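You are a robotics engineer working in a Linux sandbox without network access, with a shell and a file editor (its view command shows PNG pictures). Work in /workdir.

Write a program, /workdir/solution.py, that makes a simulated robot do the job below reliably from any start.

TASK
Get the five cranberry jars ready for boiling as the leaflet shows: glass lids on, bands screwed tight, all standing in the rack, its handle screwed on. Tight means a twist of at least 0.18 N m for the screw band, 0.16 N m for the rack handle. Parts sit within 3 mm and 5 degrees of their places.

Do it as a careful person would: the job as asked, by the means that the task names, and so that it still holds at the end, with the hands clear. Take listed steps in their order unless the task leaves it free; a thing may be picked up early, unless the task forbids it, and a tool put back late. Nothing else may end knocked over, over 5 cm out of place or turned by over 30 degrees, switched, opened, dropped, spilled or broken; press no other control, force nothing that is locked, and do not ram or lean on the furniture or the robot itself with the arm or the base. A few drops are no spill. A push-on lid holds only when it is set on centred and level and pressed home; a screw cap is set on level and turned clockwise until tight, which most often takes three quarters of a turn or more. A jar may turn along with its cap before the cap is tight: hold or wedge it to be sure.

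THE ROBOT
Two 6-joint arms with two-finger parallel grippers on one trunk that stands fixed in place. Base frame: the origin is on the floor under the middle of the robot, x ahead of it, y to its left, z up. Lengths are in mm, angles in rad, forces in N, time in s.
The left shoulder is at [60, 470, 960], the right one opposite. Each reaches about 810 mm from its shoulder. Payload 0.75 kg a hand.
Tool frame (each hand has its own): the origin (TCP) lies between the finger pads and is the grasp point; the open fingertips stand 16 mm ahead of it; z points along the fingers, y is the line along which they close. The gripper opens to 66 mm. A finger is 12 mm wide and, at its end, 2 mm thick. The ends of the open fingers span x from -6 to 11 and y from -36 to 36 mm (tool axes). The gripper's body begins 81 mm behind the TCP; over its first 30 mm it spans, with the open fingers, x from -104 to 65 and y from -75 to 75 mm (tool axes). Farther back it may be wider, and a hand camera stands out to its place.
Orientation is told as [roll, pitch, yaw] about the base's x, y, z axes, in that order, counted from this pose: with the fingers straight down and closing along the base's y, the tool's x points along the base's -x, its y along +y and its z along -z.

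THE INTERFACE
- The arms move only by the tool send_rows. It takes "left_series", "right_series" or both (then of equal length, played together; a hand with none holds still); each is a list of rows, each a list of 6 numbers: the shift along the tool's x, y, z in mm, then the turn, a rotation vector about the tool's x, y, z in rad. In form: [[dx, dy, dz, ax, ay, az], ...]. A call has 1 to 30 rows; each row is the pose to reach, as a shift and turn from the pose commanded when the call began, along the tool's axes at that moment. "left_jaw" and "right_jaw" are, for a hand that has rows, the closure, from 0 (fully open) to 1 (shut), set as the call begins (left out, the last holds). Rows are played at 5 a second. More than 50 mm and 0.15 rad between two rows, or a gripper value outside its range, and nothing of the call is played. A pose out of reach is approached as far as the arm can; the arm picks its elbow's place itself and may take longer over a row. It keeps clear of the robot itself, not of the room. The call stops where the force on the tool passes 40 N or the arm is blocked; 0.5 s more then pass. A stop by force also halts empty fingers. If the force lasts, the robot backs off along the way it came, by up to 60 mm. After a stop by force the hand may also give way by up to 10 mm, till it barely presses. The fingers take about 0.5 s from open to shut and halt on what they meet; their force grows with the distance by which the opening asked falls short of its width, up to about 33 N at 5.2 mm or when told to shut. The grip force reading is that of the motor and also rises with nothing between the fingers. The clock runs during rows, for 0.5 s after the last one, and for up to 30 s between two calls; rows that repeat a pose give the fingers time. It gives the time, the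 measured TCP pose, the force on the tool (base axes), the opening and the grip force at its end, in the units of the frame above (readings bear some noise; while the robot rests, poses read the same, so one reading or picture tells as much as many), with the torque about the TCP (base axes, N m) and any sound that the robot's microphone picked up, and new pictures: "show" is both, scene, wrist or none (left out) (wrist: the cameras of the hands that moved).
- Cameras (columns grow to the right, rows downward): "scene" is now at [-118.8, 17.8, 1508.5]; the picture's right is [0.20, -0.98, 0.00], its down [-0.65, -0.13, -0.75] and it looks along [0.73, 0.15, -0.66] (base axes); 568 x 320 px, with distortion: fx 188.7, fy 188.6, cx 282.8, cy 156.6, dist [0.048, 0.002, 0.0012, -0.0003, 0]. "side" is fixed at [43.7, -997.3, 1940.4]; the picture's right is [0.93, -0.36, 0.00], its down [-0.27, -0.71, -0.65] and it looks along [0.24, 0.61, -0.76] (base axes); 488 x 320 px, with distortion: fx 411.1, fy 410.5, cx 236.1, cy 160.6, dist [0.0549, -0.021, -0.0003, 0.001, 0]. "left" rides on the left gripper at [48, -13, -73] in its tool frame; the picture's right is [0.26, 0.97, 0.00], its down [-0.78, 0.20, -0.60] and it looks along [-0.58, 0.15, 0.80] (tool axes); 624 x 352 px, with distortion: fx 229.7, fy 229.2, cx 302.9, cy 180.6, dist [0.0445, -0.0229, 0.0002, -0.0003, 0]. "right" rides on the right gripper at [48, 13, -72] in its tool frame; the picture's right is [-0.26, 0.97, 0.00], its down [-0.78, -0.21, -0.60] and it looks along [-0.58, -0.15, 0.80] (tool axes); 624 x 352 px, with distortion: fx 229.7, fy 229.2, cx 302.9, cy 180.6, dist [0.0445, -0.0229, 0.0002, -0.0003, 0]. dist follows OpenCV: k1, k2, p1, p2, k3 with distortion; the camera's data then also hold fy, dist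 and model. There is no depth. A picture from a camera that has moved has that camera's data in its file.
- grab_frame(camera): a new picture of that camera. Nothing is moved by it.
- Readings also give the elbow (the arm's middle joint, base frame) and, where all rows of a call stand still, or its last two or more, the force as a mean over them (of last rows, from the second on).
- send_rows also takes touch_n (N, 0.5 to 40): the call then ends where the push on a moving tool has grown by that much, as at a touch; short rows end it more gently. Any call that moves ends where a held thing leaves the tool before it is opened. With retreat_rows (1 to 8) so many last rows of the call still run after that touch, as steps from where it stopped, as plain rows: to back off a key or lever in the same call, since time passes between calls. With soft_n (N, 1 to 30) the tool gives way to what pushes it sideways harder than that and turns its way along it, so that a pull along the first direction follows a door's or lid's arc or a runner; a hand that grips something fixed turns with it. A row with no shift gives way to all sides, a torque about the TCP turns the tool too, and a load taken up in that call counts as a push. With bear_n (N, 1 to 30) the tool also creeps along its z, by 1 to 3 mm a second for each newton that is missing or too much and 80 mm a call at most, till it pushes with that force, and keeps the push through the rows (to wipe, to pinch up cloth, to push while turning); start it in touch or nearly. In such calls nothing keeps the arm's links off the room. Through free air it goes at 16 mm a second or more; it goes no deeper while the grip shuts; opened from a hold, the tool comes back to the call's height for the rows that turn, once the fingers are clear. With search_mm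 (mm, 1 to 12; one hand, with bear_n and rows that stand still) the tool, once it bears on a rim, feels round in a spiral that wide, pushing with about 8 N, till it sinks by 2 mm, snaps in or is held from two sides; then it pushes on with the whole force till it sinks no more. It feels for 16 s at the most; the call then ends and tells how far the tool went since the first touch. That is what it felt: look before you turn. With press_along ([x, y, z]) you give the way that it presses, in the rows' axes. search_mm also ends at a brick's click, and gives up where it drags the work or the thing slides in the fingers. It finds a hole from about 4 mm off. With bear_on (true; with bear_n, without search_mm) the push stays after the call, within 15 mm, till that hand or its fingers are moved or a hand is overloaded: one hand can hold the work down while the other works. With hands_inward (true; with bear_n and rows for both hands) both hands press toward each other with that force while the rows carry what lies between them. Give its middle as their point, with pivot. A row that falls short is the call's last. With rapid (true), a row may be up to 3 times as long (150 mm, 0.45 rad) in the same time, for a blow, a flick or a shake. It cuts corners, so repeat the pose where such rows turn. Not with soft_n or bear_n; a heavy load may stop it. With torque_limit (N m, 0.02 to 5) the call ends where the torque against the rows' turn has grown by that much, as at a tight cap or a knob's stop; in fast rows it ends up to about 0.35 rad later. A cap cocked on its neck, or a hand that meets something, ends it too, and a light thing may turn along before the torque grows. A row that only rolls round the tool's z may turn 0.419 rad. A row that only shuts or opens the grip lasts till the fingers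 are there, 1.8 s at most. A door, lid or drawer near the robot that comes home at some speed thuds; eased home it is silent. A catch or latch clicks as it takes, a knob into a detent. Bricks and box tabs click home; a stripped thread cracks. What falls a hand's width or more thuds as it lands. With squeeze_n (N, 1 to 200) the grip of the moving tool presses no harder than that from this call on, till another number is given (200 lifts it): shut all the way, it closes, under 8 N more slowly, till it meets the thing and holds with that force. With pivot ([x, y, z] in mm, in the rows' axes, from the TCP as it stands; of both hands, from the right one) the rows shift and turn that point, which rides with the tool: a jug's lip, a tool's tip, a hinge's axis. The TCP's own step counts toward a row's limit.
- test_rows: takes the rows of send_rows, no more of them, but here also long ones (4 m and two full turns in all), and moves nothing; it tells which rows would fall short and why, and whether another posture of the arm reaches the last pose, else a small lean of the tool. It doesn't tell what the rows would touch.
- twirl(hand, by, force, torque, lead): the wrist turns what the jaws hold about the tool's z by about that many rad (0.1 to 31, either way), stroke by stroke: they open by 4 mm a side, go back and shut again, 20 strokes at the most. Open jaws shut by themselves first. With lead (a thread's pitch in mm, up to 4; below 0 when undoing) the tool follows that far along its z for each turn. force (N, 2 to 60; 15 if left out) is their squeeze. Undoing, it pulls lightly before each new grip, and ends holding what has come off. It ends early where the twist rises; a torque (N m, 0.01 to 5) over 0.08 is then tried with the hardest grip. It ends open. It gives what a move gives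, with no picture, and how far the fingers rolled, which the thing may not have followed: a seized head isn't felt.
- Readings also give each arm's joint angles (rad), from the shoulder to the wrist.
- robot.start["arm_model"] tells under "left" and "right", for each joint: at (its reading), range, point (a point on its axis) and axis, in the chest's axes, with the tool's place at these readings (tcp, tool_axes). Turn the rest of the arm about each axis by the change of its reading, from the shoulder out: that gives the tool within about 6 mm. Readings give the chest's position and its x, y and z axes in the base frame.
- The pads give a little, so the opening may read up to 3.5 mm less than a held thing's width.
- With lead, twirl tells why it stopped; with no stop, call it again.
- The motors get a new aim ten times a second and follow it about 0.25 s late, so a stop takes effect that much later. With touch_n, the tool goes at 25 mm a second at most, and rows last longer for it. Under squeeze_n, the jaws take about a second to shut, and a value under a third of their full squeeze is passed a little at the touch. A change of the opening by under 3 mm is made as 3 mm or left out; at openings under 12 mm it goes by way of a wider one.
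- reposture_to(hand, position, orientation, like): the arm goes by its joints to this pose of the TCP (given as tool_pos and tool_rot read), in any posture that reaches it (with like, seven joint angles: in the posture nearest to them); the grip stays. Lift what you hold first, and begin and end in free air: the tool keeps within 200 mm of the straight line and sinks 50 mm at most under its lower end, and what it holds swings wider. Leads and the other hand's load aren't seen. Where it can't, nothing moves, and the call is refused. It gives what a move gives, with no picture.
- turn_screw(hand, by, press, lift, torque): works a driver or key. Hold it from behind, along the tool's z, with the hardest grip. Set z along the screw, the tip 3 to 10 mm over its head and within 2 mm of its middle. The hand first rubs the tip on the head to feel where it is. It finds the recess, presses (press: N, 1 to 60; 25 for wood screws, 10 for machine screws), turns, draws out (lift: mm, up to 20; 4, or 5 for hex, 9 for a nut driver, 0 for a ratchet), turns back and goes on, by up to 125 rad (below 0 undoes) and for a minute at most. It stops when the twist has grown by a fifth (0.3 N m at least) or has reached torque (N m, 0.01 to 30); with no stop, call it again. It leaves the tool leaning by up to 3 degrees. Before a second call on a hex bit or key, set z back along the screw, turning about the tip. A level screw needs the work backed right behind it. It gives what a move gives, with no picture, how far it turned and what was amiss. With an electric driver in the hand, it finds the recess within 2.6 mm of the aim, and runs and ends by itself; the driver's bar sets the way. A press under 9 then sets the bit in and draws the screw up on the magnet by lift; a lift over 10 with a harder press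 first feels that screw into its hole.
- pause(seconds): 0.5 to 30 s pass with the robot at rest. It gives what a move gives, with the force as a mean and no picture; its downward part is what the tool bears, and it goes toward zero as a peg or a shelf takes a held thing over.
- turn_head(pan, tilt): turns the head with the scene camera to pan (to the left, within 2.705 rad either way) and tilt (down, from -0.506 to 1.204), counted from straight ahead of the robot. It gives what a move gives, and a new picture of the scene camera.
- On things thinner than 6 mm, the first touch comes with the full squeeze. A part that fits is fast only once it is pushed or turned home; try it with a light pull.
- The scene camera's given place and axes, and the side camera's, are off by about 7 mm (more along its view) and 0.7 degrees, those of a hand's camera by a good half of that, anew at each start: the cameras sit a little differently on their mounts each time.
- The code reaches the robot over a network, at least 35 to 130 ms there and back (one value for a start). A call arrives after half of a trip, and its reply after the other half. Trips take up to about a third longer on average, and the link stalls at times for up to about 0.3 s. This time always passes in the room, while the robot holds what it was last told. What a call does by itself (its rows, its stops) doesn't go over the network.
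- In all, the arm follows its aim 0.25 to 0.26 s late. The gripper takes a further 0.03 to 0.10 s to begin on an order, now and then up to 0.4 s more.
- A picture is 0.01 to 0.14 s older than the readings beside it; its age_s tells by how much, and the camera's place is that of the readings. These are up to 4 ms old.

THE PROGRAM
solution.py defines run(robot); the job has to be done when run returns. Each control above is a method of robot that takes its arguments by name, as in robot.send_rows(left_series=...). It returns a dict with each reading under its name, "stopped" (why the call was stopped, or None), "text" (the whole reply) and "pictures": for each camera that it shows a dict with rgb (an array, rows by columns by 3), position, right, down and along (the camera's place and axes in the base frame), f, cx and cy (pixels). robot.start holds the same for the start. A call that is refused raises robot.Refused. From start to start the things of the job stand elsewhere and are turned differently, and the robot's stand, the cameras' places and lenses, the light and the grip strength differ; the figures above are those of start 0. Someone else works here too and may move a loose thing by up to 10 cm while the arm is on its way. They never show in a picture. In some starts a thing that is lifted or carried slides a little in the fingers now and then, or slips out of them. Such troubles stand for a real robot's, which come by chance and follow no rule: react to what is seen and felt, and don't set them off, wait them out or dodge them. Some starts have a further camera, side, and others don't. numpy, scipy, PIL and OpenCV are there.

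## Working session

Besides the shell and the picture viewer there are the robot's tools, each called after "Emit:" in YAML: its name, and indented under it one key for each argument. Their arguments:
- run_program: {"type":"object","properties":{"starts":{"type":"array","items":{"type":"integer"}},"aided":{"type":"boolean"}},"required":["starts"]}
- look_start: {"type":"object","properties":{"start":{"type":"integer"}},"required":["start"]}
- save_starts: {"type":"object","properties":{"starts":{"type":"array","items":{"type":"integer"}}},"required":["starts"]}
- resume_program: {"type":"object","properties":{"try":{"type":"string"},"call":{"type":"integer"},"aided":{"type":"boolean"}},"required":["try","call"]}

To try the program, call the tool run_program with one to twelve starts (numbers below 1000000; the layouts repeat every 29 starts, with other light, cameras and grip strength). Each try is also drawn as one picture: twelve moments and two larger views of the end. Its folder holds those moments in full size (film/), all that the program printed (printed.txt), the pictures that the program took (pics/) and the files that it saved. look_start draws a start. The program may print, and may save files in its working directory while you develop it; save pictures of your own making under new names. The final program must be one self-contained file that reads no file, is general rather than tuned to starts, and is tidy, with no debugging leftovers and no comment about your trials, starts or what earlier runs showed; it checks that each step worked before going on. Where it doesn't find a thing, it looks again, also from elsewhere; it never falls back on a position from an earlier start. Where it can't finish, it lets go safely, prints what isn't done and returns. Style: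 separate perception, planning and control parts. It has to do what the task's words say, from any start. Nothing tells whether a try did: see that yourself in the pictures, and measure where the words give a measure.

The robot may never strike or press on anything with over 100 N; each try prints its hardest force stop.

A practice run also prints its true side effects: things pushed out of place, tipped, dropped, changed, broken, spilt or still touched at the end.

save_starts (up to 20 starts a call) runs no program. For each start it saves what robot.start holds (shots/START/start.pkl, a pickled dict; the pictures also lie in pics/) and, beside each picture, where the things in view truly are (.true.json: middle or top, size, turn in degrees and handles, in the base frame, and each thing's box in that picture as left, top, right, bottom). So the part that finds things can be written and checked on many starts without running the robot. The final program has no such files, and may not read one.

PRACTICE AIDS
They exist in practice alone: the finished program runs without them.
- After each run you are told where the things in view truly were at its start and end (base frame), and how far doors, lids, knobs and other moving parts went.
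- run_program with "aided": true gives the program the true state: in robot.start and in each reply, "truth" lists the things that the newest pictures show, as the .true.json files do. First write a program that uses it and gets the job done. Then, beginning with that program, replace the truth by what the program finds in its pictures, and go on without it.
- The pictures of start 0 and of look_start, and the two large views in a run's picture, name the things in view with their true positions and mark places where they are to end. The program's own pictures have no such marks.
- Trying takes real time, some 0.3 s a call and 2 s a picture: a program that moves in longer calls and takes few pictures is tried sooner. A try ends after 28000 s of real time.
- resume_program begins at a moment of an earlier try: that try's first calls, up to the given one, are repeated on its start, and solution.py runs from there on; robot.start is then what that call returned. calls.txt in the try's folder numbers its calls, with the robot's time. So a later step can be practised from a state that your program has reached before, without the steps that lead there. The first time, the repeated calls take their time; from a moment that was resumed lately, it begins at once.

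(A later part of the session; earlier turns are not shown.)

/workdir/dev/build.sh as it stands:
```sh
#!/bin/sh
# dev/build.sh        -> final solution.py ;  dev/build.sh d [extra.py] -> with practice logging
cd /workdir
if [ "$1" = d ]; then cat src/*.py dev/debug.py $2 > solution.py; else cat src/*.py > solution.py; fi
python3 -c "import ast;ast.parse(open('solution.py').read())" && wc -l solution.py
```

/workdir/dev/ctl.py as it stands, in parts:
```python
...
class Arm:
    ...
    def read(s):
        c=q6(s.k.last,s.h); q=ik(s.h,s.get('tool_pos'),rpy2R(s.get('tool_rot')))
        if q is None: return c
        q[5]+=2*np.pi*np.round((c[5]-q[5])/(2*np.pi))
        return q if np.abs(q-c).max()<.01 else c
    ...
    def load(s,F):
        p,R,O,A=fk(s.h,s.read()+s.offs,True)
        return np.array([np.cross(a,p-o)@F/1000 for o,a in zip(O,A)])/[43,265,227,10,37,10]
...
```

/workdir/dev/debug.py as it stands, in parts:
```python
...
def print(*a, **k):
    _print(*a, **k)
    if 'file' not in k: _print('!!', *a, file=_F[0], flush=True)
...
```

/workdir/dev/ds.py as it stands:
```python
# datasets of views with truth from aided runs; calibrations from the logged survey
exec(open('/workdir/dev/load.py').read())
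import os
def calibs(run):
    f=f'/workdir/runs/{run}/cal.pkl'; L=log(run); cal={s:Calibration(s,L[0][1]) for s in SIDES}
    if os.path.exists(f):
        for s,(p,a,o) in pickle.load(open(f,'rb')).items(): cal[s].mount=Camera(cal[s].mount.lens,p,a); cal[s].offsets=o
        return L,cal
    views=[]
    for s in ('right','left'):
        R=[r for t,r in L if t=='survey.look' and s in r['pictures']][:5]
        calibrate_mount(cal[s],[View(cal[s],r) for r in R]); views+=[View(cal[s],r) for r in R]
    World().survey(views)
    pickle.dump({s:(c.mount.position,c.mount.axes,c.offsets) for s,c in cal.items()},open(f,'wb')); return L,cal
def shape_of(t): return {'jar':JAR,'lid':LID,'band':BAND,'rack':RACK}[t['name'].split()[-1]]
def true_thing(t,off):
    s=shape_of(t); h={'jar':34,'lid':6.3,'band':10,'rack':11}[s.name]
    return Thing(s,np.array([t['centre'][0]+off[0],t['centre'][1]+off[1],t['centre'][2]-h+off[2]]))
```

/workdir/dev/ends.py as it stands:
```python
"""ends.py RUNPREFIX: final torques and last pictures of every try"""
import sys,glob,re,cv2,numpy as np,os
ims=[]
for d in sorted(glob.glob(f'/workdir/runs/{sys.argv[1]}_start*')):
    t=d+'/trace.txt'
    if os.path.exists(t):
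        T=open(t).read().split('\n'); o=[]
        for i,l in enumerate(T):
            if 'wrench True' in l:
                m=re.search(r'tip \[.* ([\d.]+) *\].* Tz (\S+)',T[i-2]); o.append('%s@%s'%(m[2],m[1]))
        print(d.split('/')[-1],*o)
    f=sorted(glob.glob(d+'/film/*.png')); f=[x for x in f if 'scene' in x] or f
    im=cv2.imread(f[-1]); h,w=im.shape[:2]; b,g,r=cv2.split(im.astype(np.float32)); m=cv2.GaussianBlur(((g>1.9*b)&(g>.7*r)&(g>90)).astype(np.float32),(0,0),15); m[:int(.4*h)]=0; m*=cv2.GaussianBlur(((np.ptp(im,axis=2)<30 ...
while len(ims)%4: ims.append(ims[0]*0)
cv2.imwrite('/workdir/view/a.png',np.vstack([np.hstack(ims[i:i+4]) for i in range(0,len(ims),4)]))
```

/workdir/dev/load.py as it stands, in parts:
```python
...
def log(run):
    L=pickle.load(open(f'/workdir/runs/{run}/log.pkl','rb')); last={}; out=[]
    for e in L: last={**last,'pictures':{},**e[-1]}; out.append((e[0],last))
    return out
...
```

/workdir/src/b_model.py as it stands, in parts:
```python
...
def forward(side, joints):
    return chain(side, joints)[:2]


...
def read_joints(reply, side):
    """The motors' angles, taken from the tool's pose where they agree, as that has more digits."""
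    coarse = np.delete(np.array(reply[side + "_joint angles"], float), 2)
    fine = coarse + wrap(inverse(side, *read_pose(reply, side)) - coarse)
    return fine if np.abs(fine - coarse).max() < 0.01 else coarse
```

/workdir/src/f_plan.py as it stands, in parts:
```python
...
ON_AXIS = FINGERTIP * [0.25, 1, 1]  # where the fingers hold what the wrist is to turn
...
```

```bash
cd /workdir && cat dev/debug.py && cat dev/t94.py && cat dev/tr.sh && ls; ls runs 2>/dev/null | tail -20
```

```text
# ---------------------------------------------------------------- practice logging only
import pickle as _pk, sys as _sys, time as _tm, traceback as _tb
np.set_printoptions(suppress=True, precision=1, linewidth=250)
_LOG, _F, _T0 = [], [None], _tm.time()
def _note(*a): print(*a, file=_F[0], flush=True)
def _fmt(t):
    if not isinstance(t, Thing): return str(t)
    return '%s %s ax(%.3f %.3f) m%.2f' % (t.shape.name, t.foot.round(1), t.axis[0], t.axis[1], t.match) + (' yaw%.1f' % np.degrees(t.yaw) if t.shape is RACK else '')
def _stack():
    f, n = _sys._getframe(2), []
    while f is not None and f.f_code.co_name != 'run':
        if f.f_code.co_name not in ('send', 'follow', 'attempt', 'work', '<lambda>', 'nudge', 'view_after', 'wrapped', '<listcomp>', 'logged'): n.append(f.f_code.co_name)
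        f = f.f_back
    return '.'.join(n[::-1])
class _Spy:
    def __init__(s, r): s.r, s.start, s.Refused = r, r.start, r.Refused; _LOG.append(('start', {}, r.start))
    def send_rows(s, **kw):
        tag = _stack()
        try: rep = s.r.send_rows(**kw)
        except s.Refused as e: _note('REFUSED', tag, e); raise
        _LOG.append((tag, kw, rep)); return rep
def _wrap(owner, name, show):
    fn = getattr(owner, name) if owner is not None else globals()[name]
    def wrapped(*a, **k):
        r = fn(*a, **k); show(r, *a, **k); return r
    setattr(owner, name, wrapped) if owner is not None else globals().__setitem__(name, wrapped)
_send = Arm.send
def logged(s, commands, opening=None, **o):
    n = len(_LOG)
    try: return _send(s, commands, opening, **o)
    finally:
        if len(_LOG) > n:
            p, R = s.pose; st = s.state; h = s.side
            _note('%d %s t%.0f(%.0f) %s n%d' % (len(_LOG) - 1, h[0], st['clock'], _tm.time() - _T0, _LOG[-1][0], len(commands)), 'tip', p + R @ FINGERTIP, 'z(%.3f %.3f) q6 %.2f' % (R[0, 2], R[1, 2], s.readings[5]),
                  'F', np.array(st[h + '_wrist_force']).round(), 'Tz', st[h + '_wrist_torque'][2], 'w', s.width, 'PIC' if o.get('show') else '', 'STOP ' + st['stopped'] if st['stopped'] else '')
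Arm.send = logged
def _truth(t, view=None):
    tr = _LOG[-1][2].get('truth')
    if not tr or t is None or t.shape is HANDLE: return ''
    c = [x for x in tr if x['name'].endswith(t.shape.name)]
    if not c: return ''
    x = min(c, key=lambda x: gap(x['centre'], t.foot)); return '| true %s tilt %s' % (x['centre'], x['tilt'])
_wrap(World, 'survey', lambda r, w, v: _note('  SURVEY', [(s, (c.offsets * 1000).round()) for s, c in {x.calibration.side: x.calibration for x in v}.items()], *['\n    ' + _fmt(t) for t in w.loose + [w.rack, w.handle]]))
_wrap(World, 'measure', lambda r, w, v, t: _note('    measure', _fmt(r), _truth(r)))
_wrap(World, 'follow_rack', lambda r, w, *a: _note('    rack', r, _fmt(w.rack), _truth(w.rack)))
_wrap(World, 'measure_part', lambda r, w, v, well, stage, *a: _note('    part', well, _fmt(r), 'rel', None if r is None else r.foot - w.rack.part(well, stage).foot, _truth(r)))
_wrap(World, 'seek_handle', lambda r, *a: _note('    handle', _fmt(r)))
_wrap(None, 'measure_held', lambda r, v, h: _note('    held', _fmt(h), '->', _fmt(r), _truth(r.from_frame(*v[-1].tool)), 'est', r.from_frame(*v[-1].tool).at(r.shape.height / 2)))
_wrap(None, 'calibrate_mount', lambda r, c, v: _note('    mount', c.side, c.mount.position, round(r, 2)))
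_wrap(Arm, 'lower', lambda r, s, l, t, *a, **k: _note('    lower off', s.point(l) - t))
_wrap(Arm, 'stroke', lambda r, *a: _note('    stroke', r))
_wrap(Arm, 'wrench', lambda r, *a: _note('    wrench', r))
_STATES, _attempt = {}, Job.attempt
def _plain(t): return None if t is None else (t.shape.name, t.foot.tolist(), t.axis.tolist(), float(t.yaw), t.stages)
def attempt(job, step, *a):
    w = job.world; _note('STEP', len(_LOG) - 1, step.__name__, *[getattr(x, 'side', x) for x in a])
    _STATES[len(_LOG) - 1] = dict(loose=[_plain(t) for t in w.loose], rack=_plain(w.rack), handle=_plain(w.handle), arms={h: dict(lens=[x.tolist() for x in m.calibration.mount.lens],
        p=m.calibration.mount.position.tolist(), R=m.calibration.mount.axes.tolist(), o=m.calibration.offsets.tolist(), lag=m.lag.tolist()) for h, m in job.arms.items()})
    return _attempt(job, step, *a)
Job.attempt = attempt
_run, _print = run, print
def print(*a, **k):
    _print(*a, **k)
    if 'file' not in k: _print('!!', *a, file=_F[0], flush=True)
def run(robot):
    _F[0] = open(type(robot).__dict__.get('trace', 'trace.txt'), 'w')
    try: _run(_Spy(robot))
    except Exception: _note(_tb.format_exc()); raise
    finally:
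        if 'trace' not in type(robot).__dict__: _pk.dump(_LOG, open('log.pkl', 'wb')); _pk.dump(_STATES, open('states.pkl', 'wb'))
_wrap(None, 'cloth_hangs_from', lambda r, v, p: _note('    hangs', r, p))
_wrap(None, 'socket_meets_cloth', lambda r, *a: _note('    meets cloth', r))
import pickle,glob,numpy as np,re
W=[];G=[]
for d in sorted(glob.glob('/workdir/runs/03[02]_start*')):
    T=[]
    for l in open(d+'/trace.txt'):
        m=re.match(r'(\d+) (\w) \S+ (\S+) n\d+ tip \[\s*(\S+)\s+(\S+)\s+(\S+)\s*\] .* q6 (\S+) F',l)
        if m: T.append((int(m[1]),m[3],np.array(m.group(4,5,6),float)))
        m=re.match(r'\s+lower off \[\s*(\S+)\s+(\S+)\s+(\S+)\s*\]',l)
        if m and 'regrip' in T[-1][1]: G.append((float(m[3]),d[-8:],T[-1][0],T[-1][1][:12]))
    i=0
    while i<len(T):
        if 'wrench' in T[i][1]:
            j=i
            while j<len(T) and 'wrench' in T[j][1]: j+=1
            D=np.array([t[2]-T[i-1][2] for t in T[i:j]]); W.append((round(-D[:,2].min(),1),round(np.hypot(D[:,0],D[:,1]).max(),1),d[-8:],T[i][0],T[i][1][:12])); i=j
        i+=1
print(len(W)); print(*sorted(W)[-8:],sep='\n'); print(); print(*sorted(W,key=lambda w:w[1])[-6:],sep='\n'); print(len(G),[g[0] for g in sorted(G)]); print(sorted(G)[-6:])
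#!/bin/bash
# dev/tr.sh RUN from to : compact trace
awk -v a=$2 -v b=$3 '{ if ($1 ~ /^[0-9]+$/) n=$1; if (n>=a && n<=b) print }' /workdir/runs/$1/trace.txt | sed -E 's/ t[0-9]+\([0-9]+\) / /; s/bring_part\.//; s/ +/ /g; s/\[ /[/g; s/ \]/]/g; s/\. / /g; s/\.\]/]/g; s/0\.([0-9]{2,3})/.\1/g; s/ q6 [-0-9.]+//; s/ n[0-9]+ tip//' | cut -c1-190
dev
pics
runs
shots
solution.py
src
start0
view
030_start102
030_start103
030_start127
030_start129
030_start141
030_start89
030_start90
031_start127
032_start104
032_start108
032_start110
032_start111
032_start113
032_start114
032_start117
032_start121
032_start128
032_start138
032_start145
032_start156
```

```bash
cd /workdir && grep -n "STEP\|!!" runs/032_start111/trace.txt | head -40; python3 dev/ends.py 032
```

```text
1:STEP 0 survey
35:STEP 12 draw_rack
52:STEP 24 bring_part 1
72:STEP 35 bring_part 1
92:STEP 46 bring_part 1
110:STEP 56 bring_part 1
128:STEP 66 bring_part 1
146:STEP 76 bring_part 2
163:STEP 86 bring_part 2
179:STEP 95 bring_part 2
207:STEP 113 bring_part 2
237:STEP 132 bring_part 2
253:STEP 141 bring_part 3
271:STEP 151 bring_part 3
287:STEP 160 bring_part 3
307:STEP 171 bring_part 3
326:STEP 182 bring_part 3
342:STEP 191 tighten_band 1
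389:!! Once more, as the fingers lost what they were turning
441:!! Once more, as the band is not seen on its jar
490:!! Once more, as the band is not seen on its jar
539:!! Once more, as the band is not seen on its jar
588:!! Once more, as the band is not seen on its jar
637:!! Once more, as the band is not seen on its jar
686:!! Once more, as the band is not seen on its jar
735:!! Once more, as the band is not seen on its jar
784:!! Once more, as the band is not seen on its jar
833:!! Once more, as the band is not seen on its jar
834:!! Stopping, as the band is not seen on its jar
838:!! Not done: 5 bands to screw tight, 1 handle to screw on
032_start104 0.35@15. 0.36@16. 0.33@18. 0.38@16. 0.38@12. 0.37@13.
032_start108 0.35@17. 0.33@15. 0.34@18. 0.33@19. 0.34@17. 0.45@8.
032_start110 0.36@17. 0.34@15. 0.43@16. 0.37@16. 0.35@15. 0.36@10.
032_start111
032_start113 0.39@21. 0.4@18. 0.35@18. 0.36@17. 0.37@17. 0.36@10.
032_start114 0.4@16. 0.33@17. 0.39@20. 0.4@17. 0.36@15. 0.34@5.
032_start117 0.33@18. 0.36@16. 0.44@16. 0.36@16. 0.39@18. 0.33@11.
032_start121 0.35@15. 0.39@15. 0.43@16. 0.41@17. 0.45@18. 0.49@7.
032_start128 0.41@20. 0.36@19. 0.4@18. 0.35@17. 0.34@14. 0.41@12.
032_start138 0.36@17. 0.34@18. 0.38@16. 0.35@16. 0.34@17. 0.35@12.
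032_start145 0.36@19. 0.35@16. 0.33@17. 0.34@17. 0.39@15. 0.33@6.
032_start156 0.36@20. 0.33@13. 0.33@17. 0.33@17. 0.37@18. 0.34@10.
```

```bash
cd /workdir && sh dev/tr.sh 032_start111 191 232; echo; sh dev/tr.sh 032_start110 222 244
```

```text
191 l let_go [376 19.7 869.6] z(-.007 -.002) F [1 0 -3] Tz 0.0 w 66.1 PIC 
 part 0 band [375.5 19.3 812.8] ax(.003 -.013) m.75 rel [-1.9 1.3 1] 
STEP 191 tighten_band 1
192 l tighten_band.look [336.1 58.1 866.4] z(-.003 -.003) F [4 -6 -1] Tz -.05 w 66.1 
193 l tighten_band.look [316.8 76.8 866.7] z(-.003 .003) F [4 -6 -1] Tz -.06 w 66.1 PIC 
 part 1 band [317.7 77.5 812.6] ax(.004 -.010) m.78 rel [0.3 0.6 0.4] 
194 l tighten_band.take.move [317.7 74.8 823.5] z(-.002 .002) F [-0 -0 2] Tz .02 w 66.1 
195 l tighten_band.take.lower [318.1 75 818.1] z(.001 .001) F [1 -1 2] Tz -.06 w 66.1 
 lower off [-0.5 0.2 -0.8]
196 l tighten_band.take.grip [318.2 75.1 818] z(.002 .001) F [-1 1 4] Tz .02 w 55.2 
197 l tighten_band.screw_tight.stroke.press [318.1 75.1 817.9] z(.003 .003) F [2 1 13] Tz -.08 w 55.2 
198 l tighten_band.screw_tight.stroke.roll [315.5 79.8 815.8] z(.003 .001) F [2 -3 12] Tz .09 w 54.9 
199 l tighten_band.screw_tight.stroke.roll [319.2 76.9 813.5] z(-.001 .011) F [3 -1 9] Tz .12 w 54.9 
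200 l tighten_band.screw_tight.stroke.relax [319.4 77.1 813.6] z(-.001 .011) F [2 -3 2] Tz .04 w 54.9 
 stroke False
201 l tighten_band.screw_tight.regrip.grip [318.9 76.7 813.6] z(-.002 .009) F [2 -3 -0] Tz .02 w 66.1 
202 l tighten_band.screw_tight.regrip.wind_back.roll [312.1 81.3 813.9] z(-.004 .011) F [-1 2 -2] Tz -.03 w 66.1 
203 l tighten_band.screw_tight.regrip.wind_back.roll [315.7 74 814] z(-.004 .010) F [1 -0 -1] Tz -.05 w 66.1 
204 l tighten_band.screw_tight.regrip.hoist [315 75.9 823] z(-.003 .013) F [0 0 -2] Tz .02 w 66.1 
205 l tighten_band.screw_tight.regrip.lower [320.1 72.3 823.8] z(.020 -.003) F [-0 1 0] Tz -.03 w 66.1 
 lower off [1.5 -2.4 4.9]
206 l tighten_band.screw_tight.regrip.trim [319.7 72.9 823.6] z(.020 -.001) F [1 -0 1] Tz -.02 w 66.1 
207 l tighten_band.screw_tight.regrip.grip [318.8 73.5 823.6] z(.020 .004) F [-1 1 1] Tz .02 w 55.4 
208 l tighten_band.screw_tight.stroke.press [318.7 72.5 822.9] z(.019 .001) F [3 -2 12] Tz .01 w 55.2 
209 l tighten_band.screw_tight.stroke.roll [311.3 82.2 818.1] z(.001 .014) F [-1 -1 10] Tz .25 w 54.3 
210 l tighten_band.screw_tight.stroke.relax [311.3 82.4 818.3] z(.001 .016) F [3 -3 0] Tz 0.0 w 54.3 
 stroke True
211 l tighten_band.screw_tight.wrench.press [311.1 82.3 817.2] z(-.002 .011) F [2 -3 12] Tz .14 w 54.3 
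212 l tighten_band.screw_tight.wrench.press [309 84.2 811.9] z(-.010 .023) F [1 -0 14] Tz .17 w 54.3 
213 l tighten_band.screw_tight.wrench.roll [306.2 92.7 803.8] z(-.026 .050) F [1 -1 1] Tz -.08 w 48.2 STOP stopped in row 4 (left hand): the torque grew by the amount asked; the commanded po
214 l tighten_band.screw_tight.wrench.press [305.9 92.4 803.4] z(-.023 .044) F [2 -3 17] Tz -.12 w 48.2 
215 l tighten_band.screw_tight.wrench.roll [304.6 95.8 799.9] z(-.034 .057) F [0 1 12] Tz .21 w 46.2 
216 l tighten_band.screw_tight.wrench.roll [303.4 98.5 796.7] z(-.037 .067) F [-1 2 13] Tz .13 w 44.2 
217 l tighten_band.screw_tight.wrench.roll [304 99.5 796.4] z(-.038 .068) F [-2 4 11] Tz .18 w 44.0 
218 l tighten_band.screw_tight.wrench.roll [304.3 99.6 796.4] z(-.038 .069) F [-2 4 12] Tz .18 w 43.7 
219 l tighten_band.screw_tight.wrench.roll [304.5 100.5 796.3] z(-.040 .071) F [-3 5 11] Tz .16 w 43.7 
220 l tighten_band.screw_tight.wrench.roll [305 100.7 796.3] z(-.037 .072) F [-2 5 12] Tz .25 w 43.7 
221 l tighten_band.screw_tight.wrench.roll [306 101.2 796.5] z(-.039 .078) F [-1 5 11] Tz 0.2 w 43.7 
222 l tighten_band.screw_tight.wrench.roll [306.7 101.3 796.3] z(-.038 .078) F [-1 4 13] Tz 0.3 w 43.7 
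223 l tighten_band.screw_tight.wrench.relax [307.2 101.5 796.6] z(-.037 .078) F [-0 -0 0] Tz .02 w 43.7 
 wrench False
224 l tighten_band.screw_tight.regrip.grip [307.4 100.3 796.9] z(-.037 .073) F [-0 -1 -2] Tz -.01 w 65.5 
225 l tighten_band.screw_tight.regrip.wind_back.roll [294.3 85.7 801.9] z(-.037 .057) F [-2 -5 2] Tz -.25 w 65.5 
226 l tighten_band.screw_tight.regrip.wind_back.roll [311.5 88.5 805.1] z(-.022 .057) F [-1 2 -0] Tz -.04 w 65.5 
227 l tighten_band.screw_tight.regrip.hoist [312.4 86.6 830.9] z(-.008 .033) F [2 -4 -1] Tz .02 w 65.5 
228 l tighten_band.screw_tight.regrip.lower [320.3 72.8 821.7] z(.023 -.024) F [1 -1 2] Tz 0.0 w 65.5 
 lower off [1.7 -1.9 2.7]
229 l tighten_band.screw_tight.regrip.trim [318.1 76.4 820.7] z(.013 -.007) F [-2 3 2] Tz -.02 w 65.5 
230 l tighten_band.screw_tight.regrip.grip [317.9 76.9 820.3] z(.011 -.006) F [-2 3 -0] Tz .02 w 0.0 
!! Once more, as the fingers lost what they were turning
231 l free_hands.grip [317.9 75.9 820.2] z(.011 -.010) F [-1 2 -0] Tz .02 w 66.1 
232 l free_hands.look [308.3 84.6 891.4] z(.009 -.015) F [1 -1 -2] Tz .03 w 66.1 

222 l tighten_band.screw_tight.stroke.roll [244.2 39.9 809.7] z(-.010 .021) F [1 -2 11] Tz .07 w 55.1 
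223 l tighten_band.screw_tight.stroke.relax [244.4 39.8 810.5] z(-.010 .021) F [0 3 -0] Tz .01 w 55.1 
 stroke False
224 l tighten_band.screw_tight.regrip.grip [243.9 39.5 810.6] z(-.014 .020) F [-1 4 -0] Tz .05 w 65.9 
225 l tighten_band.screw_tight.regrip.wind_back.roll [239 44.2 811] z(-.013 .019) F [-1 2 0] Tz -.08 w 65.9 
226 l tighten_band.screw_tight.regrip.wind_back.roll [242 35.9 810.7] z(-.010 .014) F [1 -2 -1] Tz -.01 w 65.9 
227 l tighten_band.screw_tight.regrip.hoist [240.5 37.1 820.7] z(-.015 .013) F [-0 -0 -2] Tz .01 w 65.9 
228 l tighten_band.screw_tight.regrip.lower [244.3 34.1 821.9] z(.004 -.002) F [-0 -0 2] Tz .08 w 65.9 
 lower off [0.5 -2.4 4.5]
229 l tighten_band.screw_tight.regrip.trim [244.2 34.2 821.7] z(.004 -.002) F [0 -0 1] Tz .06 w 65.9 
230 l tighten_band.screw_tight.regrip.grip [243.9 34.6 821.8] z(.006 .000) F [-1 1 1] Tz .03 w 54.8 
231 l tighten_band.screw_tight.stroke.press [243.8 34.4 821.2] z(.004 -.000) F [1 -4 12] Tz .07 w 54.8 
232 l tighten_band.screw_tight.stroke.roll [239.5 46.3 816.4] z(-.006 .021) F [-1 -1 12] Tz .24 w 54.4 
233 l tighten_band.screw_tight.stroke.relax [239.3 47.1 816.6] z(-.007 .025) F [-0 1 -3] Tz .06 w 54.4 
 stroke True
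234 l tighten_band.screw_tight.wrench.press [239.5 47.4 816] z(-.008 .027) F [0 -3 15] Tz .17 w 54.4 
235 l tighten_band.screw_tight.wrench.press [238.1 49.4 809.2] z(-.014 .035) F [2 -4 14] Tz .08 w 54.0 
236 l tighten_band.screw_tight.wrench.roll [239 59.5 801.7] z(-.023 .067) F [1 -3 2] Tz -0.1 w 50.0 STOP stopped in row 7 (left hand): the torque grew by the amount asked; the commanded pose
237 l tighten_band.screw_tight.wrench.press [238.7 59.6 801.3] z(-.025 .067) F [0 -2 17] Tz .04 w 50.0 
238 l tighten_band.screw_tight.wrench.roll [238.7 60.5 800.4] z(-.026 .068) F [-1 1 15] Tz .28 w 49.6 
239 l tighten_band.screw_tight.wrench.roll [238.8 60.5 800.4] z(-.027 .067) F [-1 2 14] Tz .24 w 49.6 
240 l tighten_band.screw_tight.wrench.roll [238.9 60.7 800.2] z(-.025 .069) F [-0 2 15] Tz .34 w 49.2 
241 l tighten_band.screw_tight.wrench.relax [239 60.7 800.3] z(-.027 .069) F [2 -5 -0] Tz .07 w 49.2 
 wrench True
242 l tighten_band.let_go.grip [239.3 60 803.1] z(-.023 .064) F [2 -3 -2] Tz .04 w 65.9 
243 l tighten_band.let_go [241 55 854.4] z(-.023 .056) F [-0 -0 -3] Tz .07 w 65.9 PIC 
 part 2 band [243.3 41.9 805.7] ax(.002 -.012) m.63 rel [-0.6 0.1 0.4] 
STEP 243 tighten_band 0
244 l tighten_band.look [320.4 27.1 862.3] z(-.006 .019) F [-4 5 -1] Tz -.09 w 65.9 
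```

View /workdir/view/a.png

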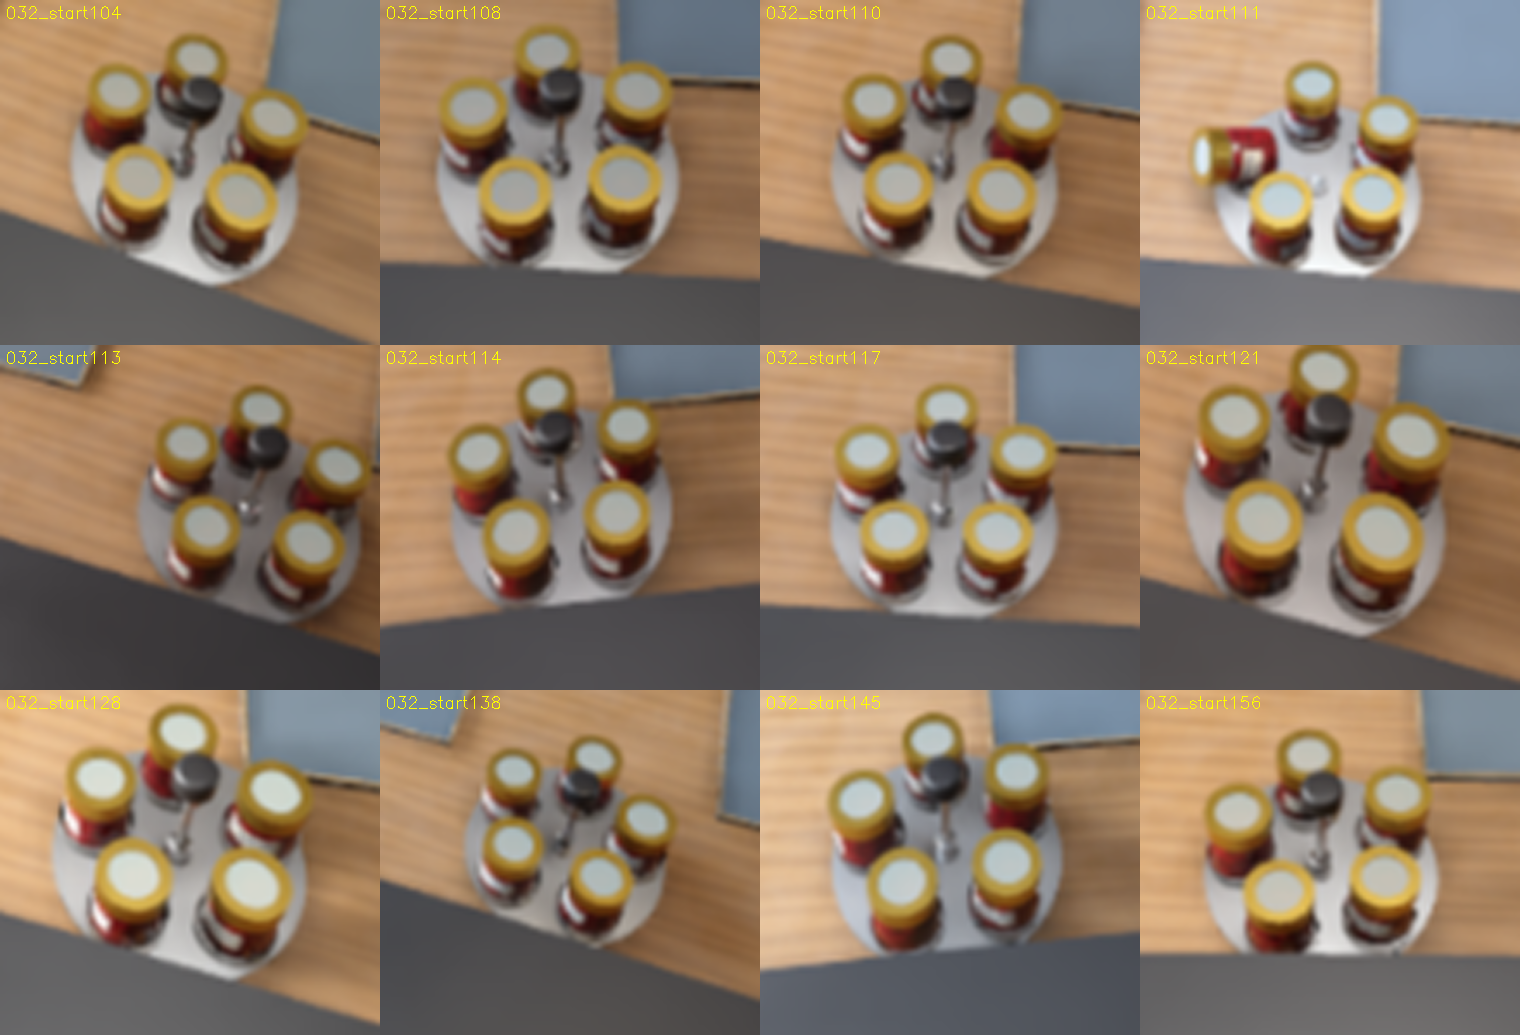

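```bash
cd /workdir && cat dev/sv.py | head -50; cat dev/load.py; cat dev/resume.py
```

```text
"""helpers: states of a run"""
exec(open('/workdir/dev/ds.py').read())
SH={s.name:s for s in (JAR,LID,BAND,RACK,HANDLE)}
def _thing(p): return None if p is None else Thing(SH[p[0]],np.array(p[1]),np.array(p[2]),p[3],tuple(p[4]))
class Run:
    def __init__(s,run):
        s.name=run; s.L=log(run); s.S=pickle.load(open(f'/workdir/runs/{run}/states.pkl','rb')); last=s.S[max(s.S)]; s.cal={}
        for h,a in last['arms'].items():
            c=Calibration.__new__(Calibration); c.side,c.offsets,c.mount=h,np.array(a['o']),Camera(tuple(np.array(x) for x in a['lens']),np.array(a['p']),np.array(a['R'])); s.cal[h]=c
    def view(s,i): r=s.L[i][1]; h=[k for k in r['pictures'] if k in SIDES][0]; return View(s.cal[h],r)
    def world(s,i):
        st=s.S[max(k for k in s.S if k<i)]; w=World(); w.loose,w.rack,w.handle=[_thing(t) for t in st['loose']],_thing(st['rack']),_thing(st['handle']); return w
def sheet(ims,c=2,out='/workdir/view/a.png'):
    while len(ims)%c: ims.append(ims[0]*0)
    cv2.imwrite(out,np.vstack([np.hstack(ims[i:i+c]) for i in range(0,len(ims),c)]))
import glob,pickle,sys,time,json
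for _f in sorted(glob.glob('/workdir/src/*.py')): exec(compile(open(_f).read(),_f,'exec'))
sys.path.insert(0,'/workdir/dev'); from mont import mont
np.set_printoptions(suppress=True,precision=2,linewidth=200)
def log(run):
    L=pickle.load(open(f'/workdir/runs/{run}/log.pkl','rb')); last={}; out=[]
    for e in L: last={**last,'pictures':{},**e[-1]}; out.append((e[0],last))
    return out
def truths(r):
    S={'jar':JAR,'lid':LID,'band':BAND,'rack':RACK}; o=[]
    for t in r['truth']:
        s=S[t['name'].split()[-1]]; h={'jar':34,'lid':6.3,'band':10,'rack':11}[s.name]; z=t['centre'][2]-h
        z=min((745,751,749,z),key=lambda v:abs(v-z) if v!=z else .6)
        o.append(Thing(s,np.array([*t['centre'][:2],z],float),yaw=np.radians(t['yaw']+90),match=t['tilt']))
    return o
def draw(view,things,S=2,cam=None,im=None,col=(0,255,0),text=True):
    cam=cam or view.camera; H,W=view.strength.shape
    if im is None: im=cv2.resize(view.colour[::-1,::-1,::-1].astype(np.uint8),None,fx=S,fy=S,interpolation=cv2.INTER_CUBIC)
    f=lambda u:(np.array([W-1,H-1])-u+.5)*S-.5
    for t in things:
        if t is None: continue
        for u in f(cam.project(outline(t,cam.position)[0])):
            if abs(u).max()<5000: cv2.circle(im,tuple(np.round(u*8).astype(int).tolist()),6,col,-1,cv2.LINE_AA,3)
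        u=f(cam.project(t.at(t.shape.height)))
        if text and abs(u).max()<5000: cv2.putText(im,'%s%.2f'%(t.shape.name[0],t.match),(int(u[0])-15,int(u[1])),0,.4,(0,255,255),1)
    return im
"""dev/resume.py RUN idx : builds a practice solution.py that goes on from that STEP of the run (resume_program call=idx)"""
import sys,pickle,os
S=pickle.load(open(f'/workdir/runs/{sys.argv[1]}/states.pkl','rb'))[int(sys.argv[2])]
open('/tmp/res.py','w').write('_S = '+repr(S)+'''
def _thing(p): return None if p is None else Thing({s.name: s for s in (JAR, LID, BAND, RACK, HANDLE)}[p[0]], np.array(p[1]), np.array(p[2]), p[3], tuple(p[4]))
def _ci(c, side, start):
    a = _S['arms'][side]; c.side, c.offsets, c.mount = side, np.array(a['o']), Camera(tuple(np.array(x) for x in a['lens']), np.array(a['p']), np.array(a['R']))
Calibration.__init__ = _ci
def survey(job):
    w = job.world; w.loose, w.rack, w.handle = [_thing(t) for t in _S['loose']], _thing(_S['rack']), _thing(_S['handle'])
    for h, m in job.arms.items(): m.lag = np.array(_S['arms'][h]['lag'])
def draw_rack(job): pass
Job.survey, Job.draw_rack = survey, draw_rack
''')
os.system('/workdir/dev/build.sh d /tmp/res.py')
```

```bash
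cd /workdir && cat > dev/t95.py <<'EOF'
"""bands: hand's ON_AXIS offset from the first grip, at each stroke / wrench"""
import pickle,glob,numpy as np,re,os
exec(open('/workdir/dev/load.py').read())
out=[]
for d in sorted(glob.glob('/workdir/runs/03[02]_start*')+glob.glob('/workdir/runs/029_start*')):
    if not os.path.exists(d+'/states.pkl'): continue
    S=pickle.load(open(d+'/states.pkl','rb')); last=S[max(S)]
    L=pickle.load(open(d+'/log.pkl','rb')); st={}; rec=[]
    for i,(tag,kw,rep) in enumerate(L):
        st={**st,**{k:v for k,v in rep.items() if k!='pictures'}}
        if not tag.startswith('tighten'): continue
        h='left' if 'left_series' in kw else 'right'
        q=read_joints(st,h)+np.array(last['arms'][h]['o']); p,R=forward(h,q)
        rec.append((i,tag,h,p+R@ON_AXIS,R,st[h+'_grip_width'],st[h+'_wrist_torque'][2],st[h+'_wrist_force'],q,st['stopped']))
    out.append((d.split('/')[-1],rec)); del L
pickle.dump(out,open('/tmp/screw.pkl','wb'))
EOF
timeout 550 python3 dev/t95.py; ls -la /tmp/screw.pkl
```

```text
-rw-r--r-- 1 agent agent 2070747 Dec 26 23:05 /tmp/screw.pkl
```

```bash
cd /workdir && cat > dev/t96.py <<'EOF'
import pickle,numpy as np
np.set_printoptions(suppress=True,precision=1,linewidth=200)
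out=pickle.load(open('/tmp/screw.pkl','rb'))
rows=[]
for name,rec in out:
    c=None; i=0; hist=[]
    while i<len(rec):
        n,tag,h,p,R,w,T,F,q,stop=rec[i]
        if tag.startswith('tighten_band'):
            if tag.endswith('take.grip'): c=p.copy(); g=p.copy(); ng=0
            if tag.endswith('regrip.grip') and w<60: g=p.copy(); ng+=1
            if 'wrench' in tag:
                j=i
                while j<len(rec) and 'wrench' in rec[j][1]: j+=1
                p0=rec[i-1][3]; D=np.array([r[3]-c for r in rec[i:j]])
                rows.append((name[-3:],n,h[0],ng,round(g[2]-c[2],1),round(np.hypot(*(g-c)[:2]),1),'| before',round(p0[2]-c[2],1),round(np.hypot(*(p0-c)[:2]),1),round(rec[i-1][5],1),'| worst',round(D[:,2].min(),1),round(np.hypot(D[:,0],D[:,1]).max(),1),round(min(r[5] for r in rec[i:j]),1),'T',max(r[6] for r in rec[i:j])))
                i=j; continue
        i+=1
rows.sort(key=lambda r:r[12])
print(len(rows))
for r in rows[::4]+['--']+rows[-25:]: print(*r)
EOF
python3 dev/t96.py
```

```text
161
121 390 l 3 4.5 1.8 | before 1.5 0.4 55.0 | worst -2.1 0.4 53.9 T 0.35
103 275 l 3 1.8 1.1 | before 1.8 1.1 55.3 | worst -6.6 0.8 54.3 T 0.26
145 242 l 2 1.3 0.9 | before 1.3 0.9 54.8 | worst -0.7 0.9 54.8 T 0.36
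128 328 r 1 0.7 0.8 | before -1.8 1.0 53.8 | worst -2.3 1.1 53.6 T 0.35
156 356 r 1 0.4 0.7 | before -1.3 0.7 54.0 | worst -1.8 1.2 53.8 T 0.37
127 215 l 2 -2.7 1.1 | before -2.7 1.1 54.8 | worst -6.2 1.3 53.7 T 0.36
t89 278 l 2 -2.2 0.5 | before -2.2 0.5 53.5 | worst -6.8 1.4 53.5 T 0.35
112 273 l 2 4.0 1.6 | before 4.0 1.6 55.0 | worst -1.1 1.5 55.0 T 0.34
101 373 r 1 -0.3 1.1 | before -1.5 1.5 53.9 | worst -2.3 1.5 53.9 T 0.36
t90 248 l 1 2.3 0.4 | before -0.1 1.1 55.2 | worst -1.0 1.6 55.2 T 0.42
t98 389 r 1 3.3 1.2 | before -0.7 0.9 53.8 | worst -1.4 1.7 53.8 T 0.36
121 424 l 2 5.3 1.5 | before 5.3 1.5 54.1 | worst -0.6 1.7 53.7 T 0.39
138 214 l 1 1.0 0.2 | before -1.4 1.2 55.1 | worst -3.2 1.8 55.1 T 0.36
110 266 l 2 -0.7 1.4 | before -0.7 1.4 53.6 | worst -1.1 1.9 53.6 T 0.43
107 372 r 2 -2.5 1.9 | before -2.5 1.9 53.8 | worst -3.2 2.0 53.8 T 0.33
t89 306 r 1 4.6 2.5 | before 4.6 2.5 54.6 | worst -0.7 2.0 53.9 T 0.12
t98 263 l 2 0.7 0.4 | before -0.9 1.9 53.5 | worst -1.5 2.1 53.5 T 0.35
121 454 l 2 -1.1 1.8 | before -1.1 1.8 53.9 | worst -1.6 2.1 53.9 T 0.43
129 229 l 2 3.6 1.1 | before 3.6 1.1 54.0 | worst -6.1 2.2 53.6 T 0.35
121 347 l 1 4.1 2.8 | before -0.7 1.4 53.7 | worst -3.2 2.2 53.5 T 0.32
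116 222 l 2 3.6 1.6 | before 3.6 1.6 54.2 | worst -6.4 2.3 53.5 T 0.31
121 516 r 2 1.1 1.8 | before 1.1 1.8 53.9 | worst -0.3 2.3 53.5 T 0.45
102 323 r 2 4.9 0.4 | before 4.9 0.4 55.0 | worst 1.6 2.4 54.8 T 0.34
117 239 l 1 2.6 1.0 | before -0.7 1.3 55.3 | worst -2.1 2.4 55.2 T 0.36
112 305 l 2 0.0 1.0 | before 0.0 1.0 54.2 | worst -3.0 2.6 53.4 T 0.4
115 251 l 2 3.1 2.8 | before -1.0 3.0 53.5 | worst -2.6 2.7 53.5 T 0.41
106 349 r 1 3.7 1.3 | before 1.5 2.4 54.4 | worst 1.0 2.8 54.2 T 0.4
129 422 r 2 0.7 2.0 | before 0.7 2.0 55.6 | worst -9.3 3.0 53.6 T 0.34
102 379 r 3 1.5 0.6 | before 1.5 0.6 55.2 | worst -5.3 3.1 53.8 T 0.36
138 247 l 1 1.9 1.0 | before -0.1 2.8 53.7 | worst -0.8 3.2 53.7 T 0.34
114 278 l 1 -2.7 1.2 | before -3.8 3.6 54.3 | worst -5.3 3.4 54.3 T 0.39
105 280 l 2 -0.2 2.2 | before -0.2 2.2 54.1 | worst -7.6 3.7 53.6 T 0.34
t90 367 r 4 6.7 3.4 | before 6.7 3.4 55.2 | worst 0.6 3.8 54.0 T 0.46
127 278 l 1 2.9 0.6 | before 0.5 3.2 54.2 | worst -0.8 4.0 53.7 T 0.34
103 218 l 1 1.2 1.3 | before -0.7 2.3 54.3 | worst -3.7 4.3 54.0 T 0.38
105 378 r 3 4.6 1.0 | before 2.4 2.8 53.6 | worst -0.6 4.5 53.6 T 0.35
113 328 r 1 -0.7 0.4 | before -3.2 4.0 54.4 | worst -5.4 4.9 53.8 T 0.37
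105 314 r 1 3.5 0.2 | before -1.4 3.7 53.9 | worst -10.9 6.2 53.7 T 0.4
104 369 r 1 1.0 1.1 | before -0.9 2.3 55.3 | worst -13.6 7.4 53.6 T 0.38
106 266 l 1 3.9 2.2 | before -0.9 4.5 54.9 | worst -12.5 12.4 51.3 T 0.31
111 211 l 1 5.6 1.8 | before 0.2 4.9 54.3 | worst -22.0 23.2 43.7 T 0.3
- -
103 218 l 1 1.2 1.3 | before -0.7 2.3 54.3 | worst -3.7 4.3 54.0 T 0.38
115 314 r 1 -0.0 0.5 | before -2.9 4.3 54.5 | worst -4.2 4.4 54.5 T 0.39
103 343 r 1 -2.4 1.0 | before -4.5 4.2 54.1 | worst -7.9 4.4 53.8 T 0.34
104 341 r 1 1.5 1.4 | before -0.9 1.6 54.7 | worst -8.0 4.4 54.1 T 0.38
105 378 r 3 4.6 1.0 | before 2.4 2.8 53.6 | worst -0.6 4.5 53.6 T 0.35
116 242 l 3 3.6 1.9 | before -1.2 3.1 53.8 | worst -7.7 4.5 53.8 T 0.35
t98 360 l 1 0.1 2.1 | before -3.0 4.2 53.8 | worst -6.8 4.8 53.8 T 0.33
108 242 l 1 -0.5 0.5 | before -3.4 3.6 54.0 | worst -5.6 4.8 53.8 T 0.35
113 328 r 1 -0.7 0.4 | before -3.2 4.0 54.4 | worst -5.4 4.9 53.8 T 0.37
114 252 l 1 1.4 0.7 | before -1.5 3.2 54.3 | worst -5.4 4.9 53.7 T 0.33
114 204 l 1 1.5 2.1 | before -1.2 3.9 54.3 | worst -4.2 5.3 53.7 T 0.31
156 206 l 1 3.2 1.8 | before 1.3 4.8 55.1 | worst -0.3 6.1 54.5 T 0.36
105 314 r 1 3.5 0.2 | before -1.4 3.7 53.9 | worst -10.9 6.2 53.7 T 0.4
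110 295 r 1 1.0 0.9 | before -2.7 2.5 54.0 | worst -11.8 6.2 53.6 T 0.37
129 358 r 1 1.4 1.3 | before -2.9 0.6 54.4 | worst -17.3 6.8 53.6 T 0.32
129 303 l 1 2.5 2.7 | before -1.8 2.7 54.0 | worst -17.7 7.0 53.6 T 0.32
104 369 r 1 1.0 1.1 | before -0.9 2.3 55.3 | worst -13.6 7.4 53.6 T 0.38
106 213 l 1 3.6 1.7 | before 0.5 3.0 55.5 | worst -12.5 7.7 53.6 T 0.24
t89 243 l 1 2.9 1.9 | before -1.4 2.9 53.9 | worst -19.8 9.6 52.5 T 0.33
116 311 l 1 2.5 3.1 | before -3.3 3.8 53.8 | worst -26.9 12.2 50.8 T 0.35
106 266 l 1 3.9 2.2 | before -0.9 4.5 54.9 | worst -12.5 12.4 51.3 T 0.31
116 341 r 1 1.3 0.6 | before -3.4 2.3 54.8 | worst -22.1 16.9 50.0 T 0.26
110 234 l 1 5.6 2.4 | before 0.3 5.5 54.4 | worst -16.2 18.5 49.2 T 0.34
107 233 l 2 2.7 2.1 | before -0.1 10.8 50.2 | worst -4.5 18.7 48.9 T 0.35
111 211 l 1 5.6 1.8 | before 0.2 4.9 54.3 | worst -22.0 23.2 43.7 T 0.3
```

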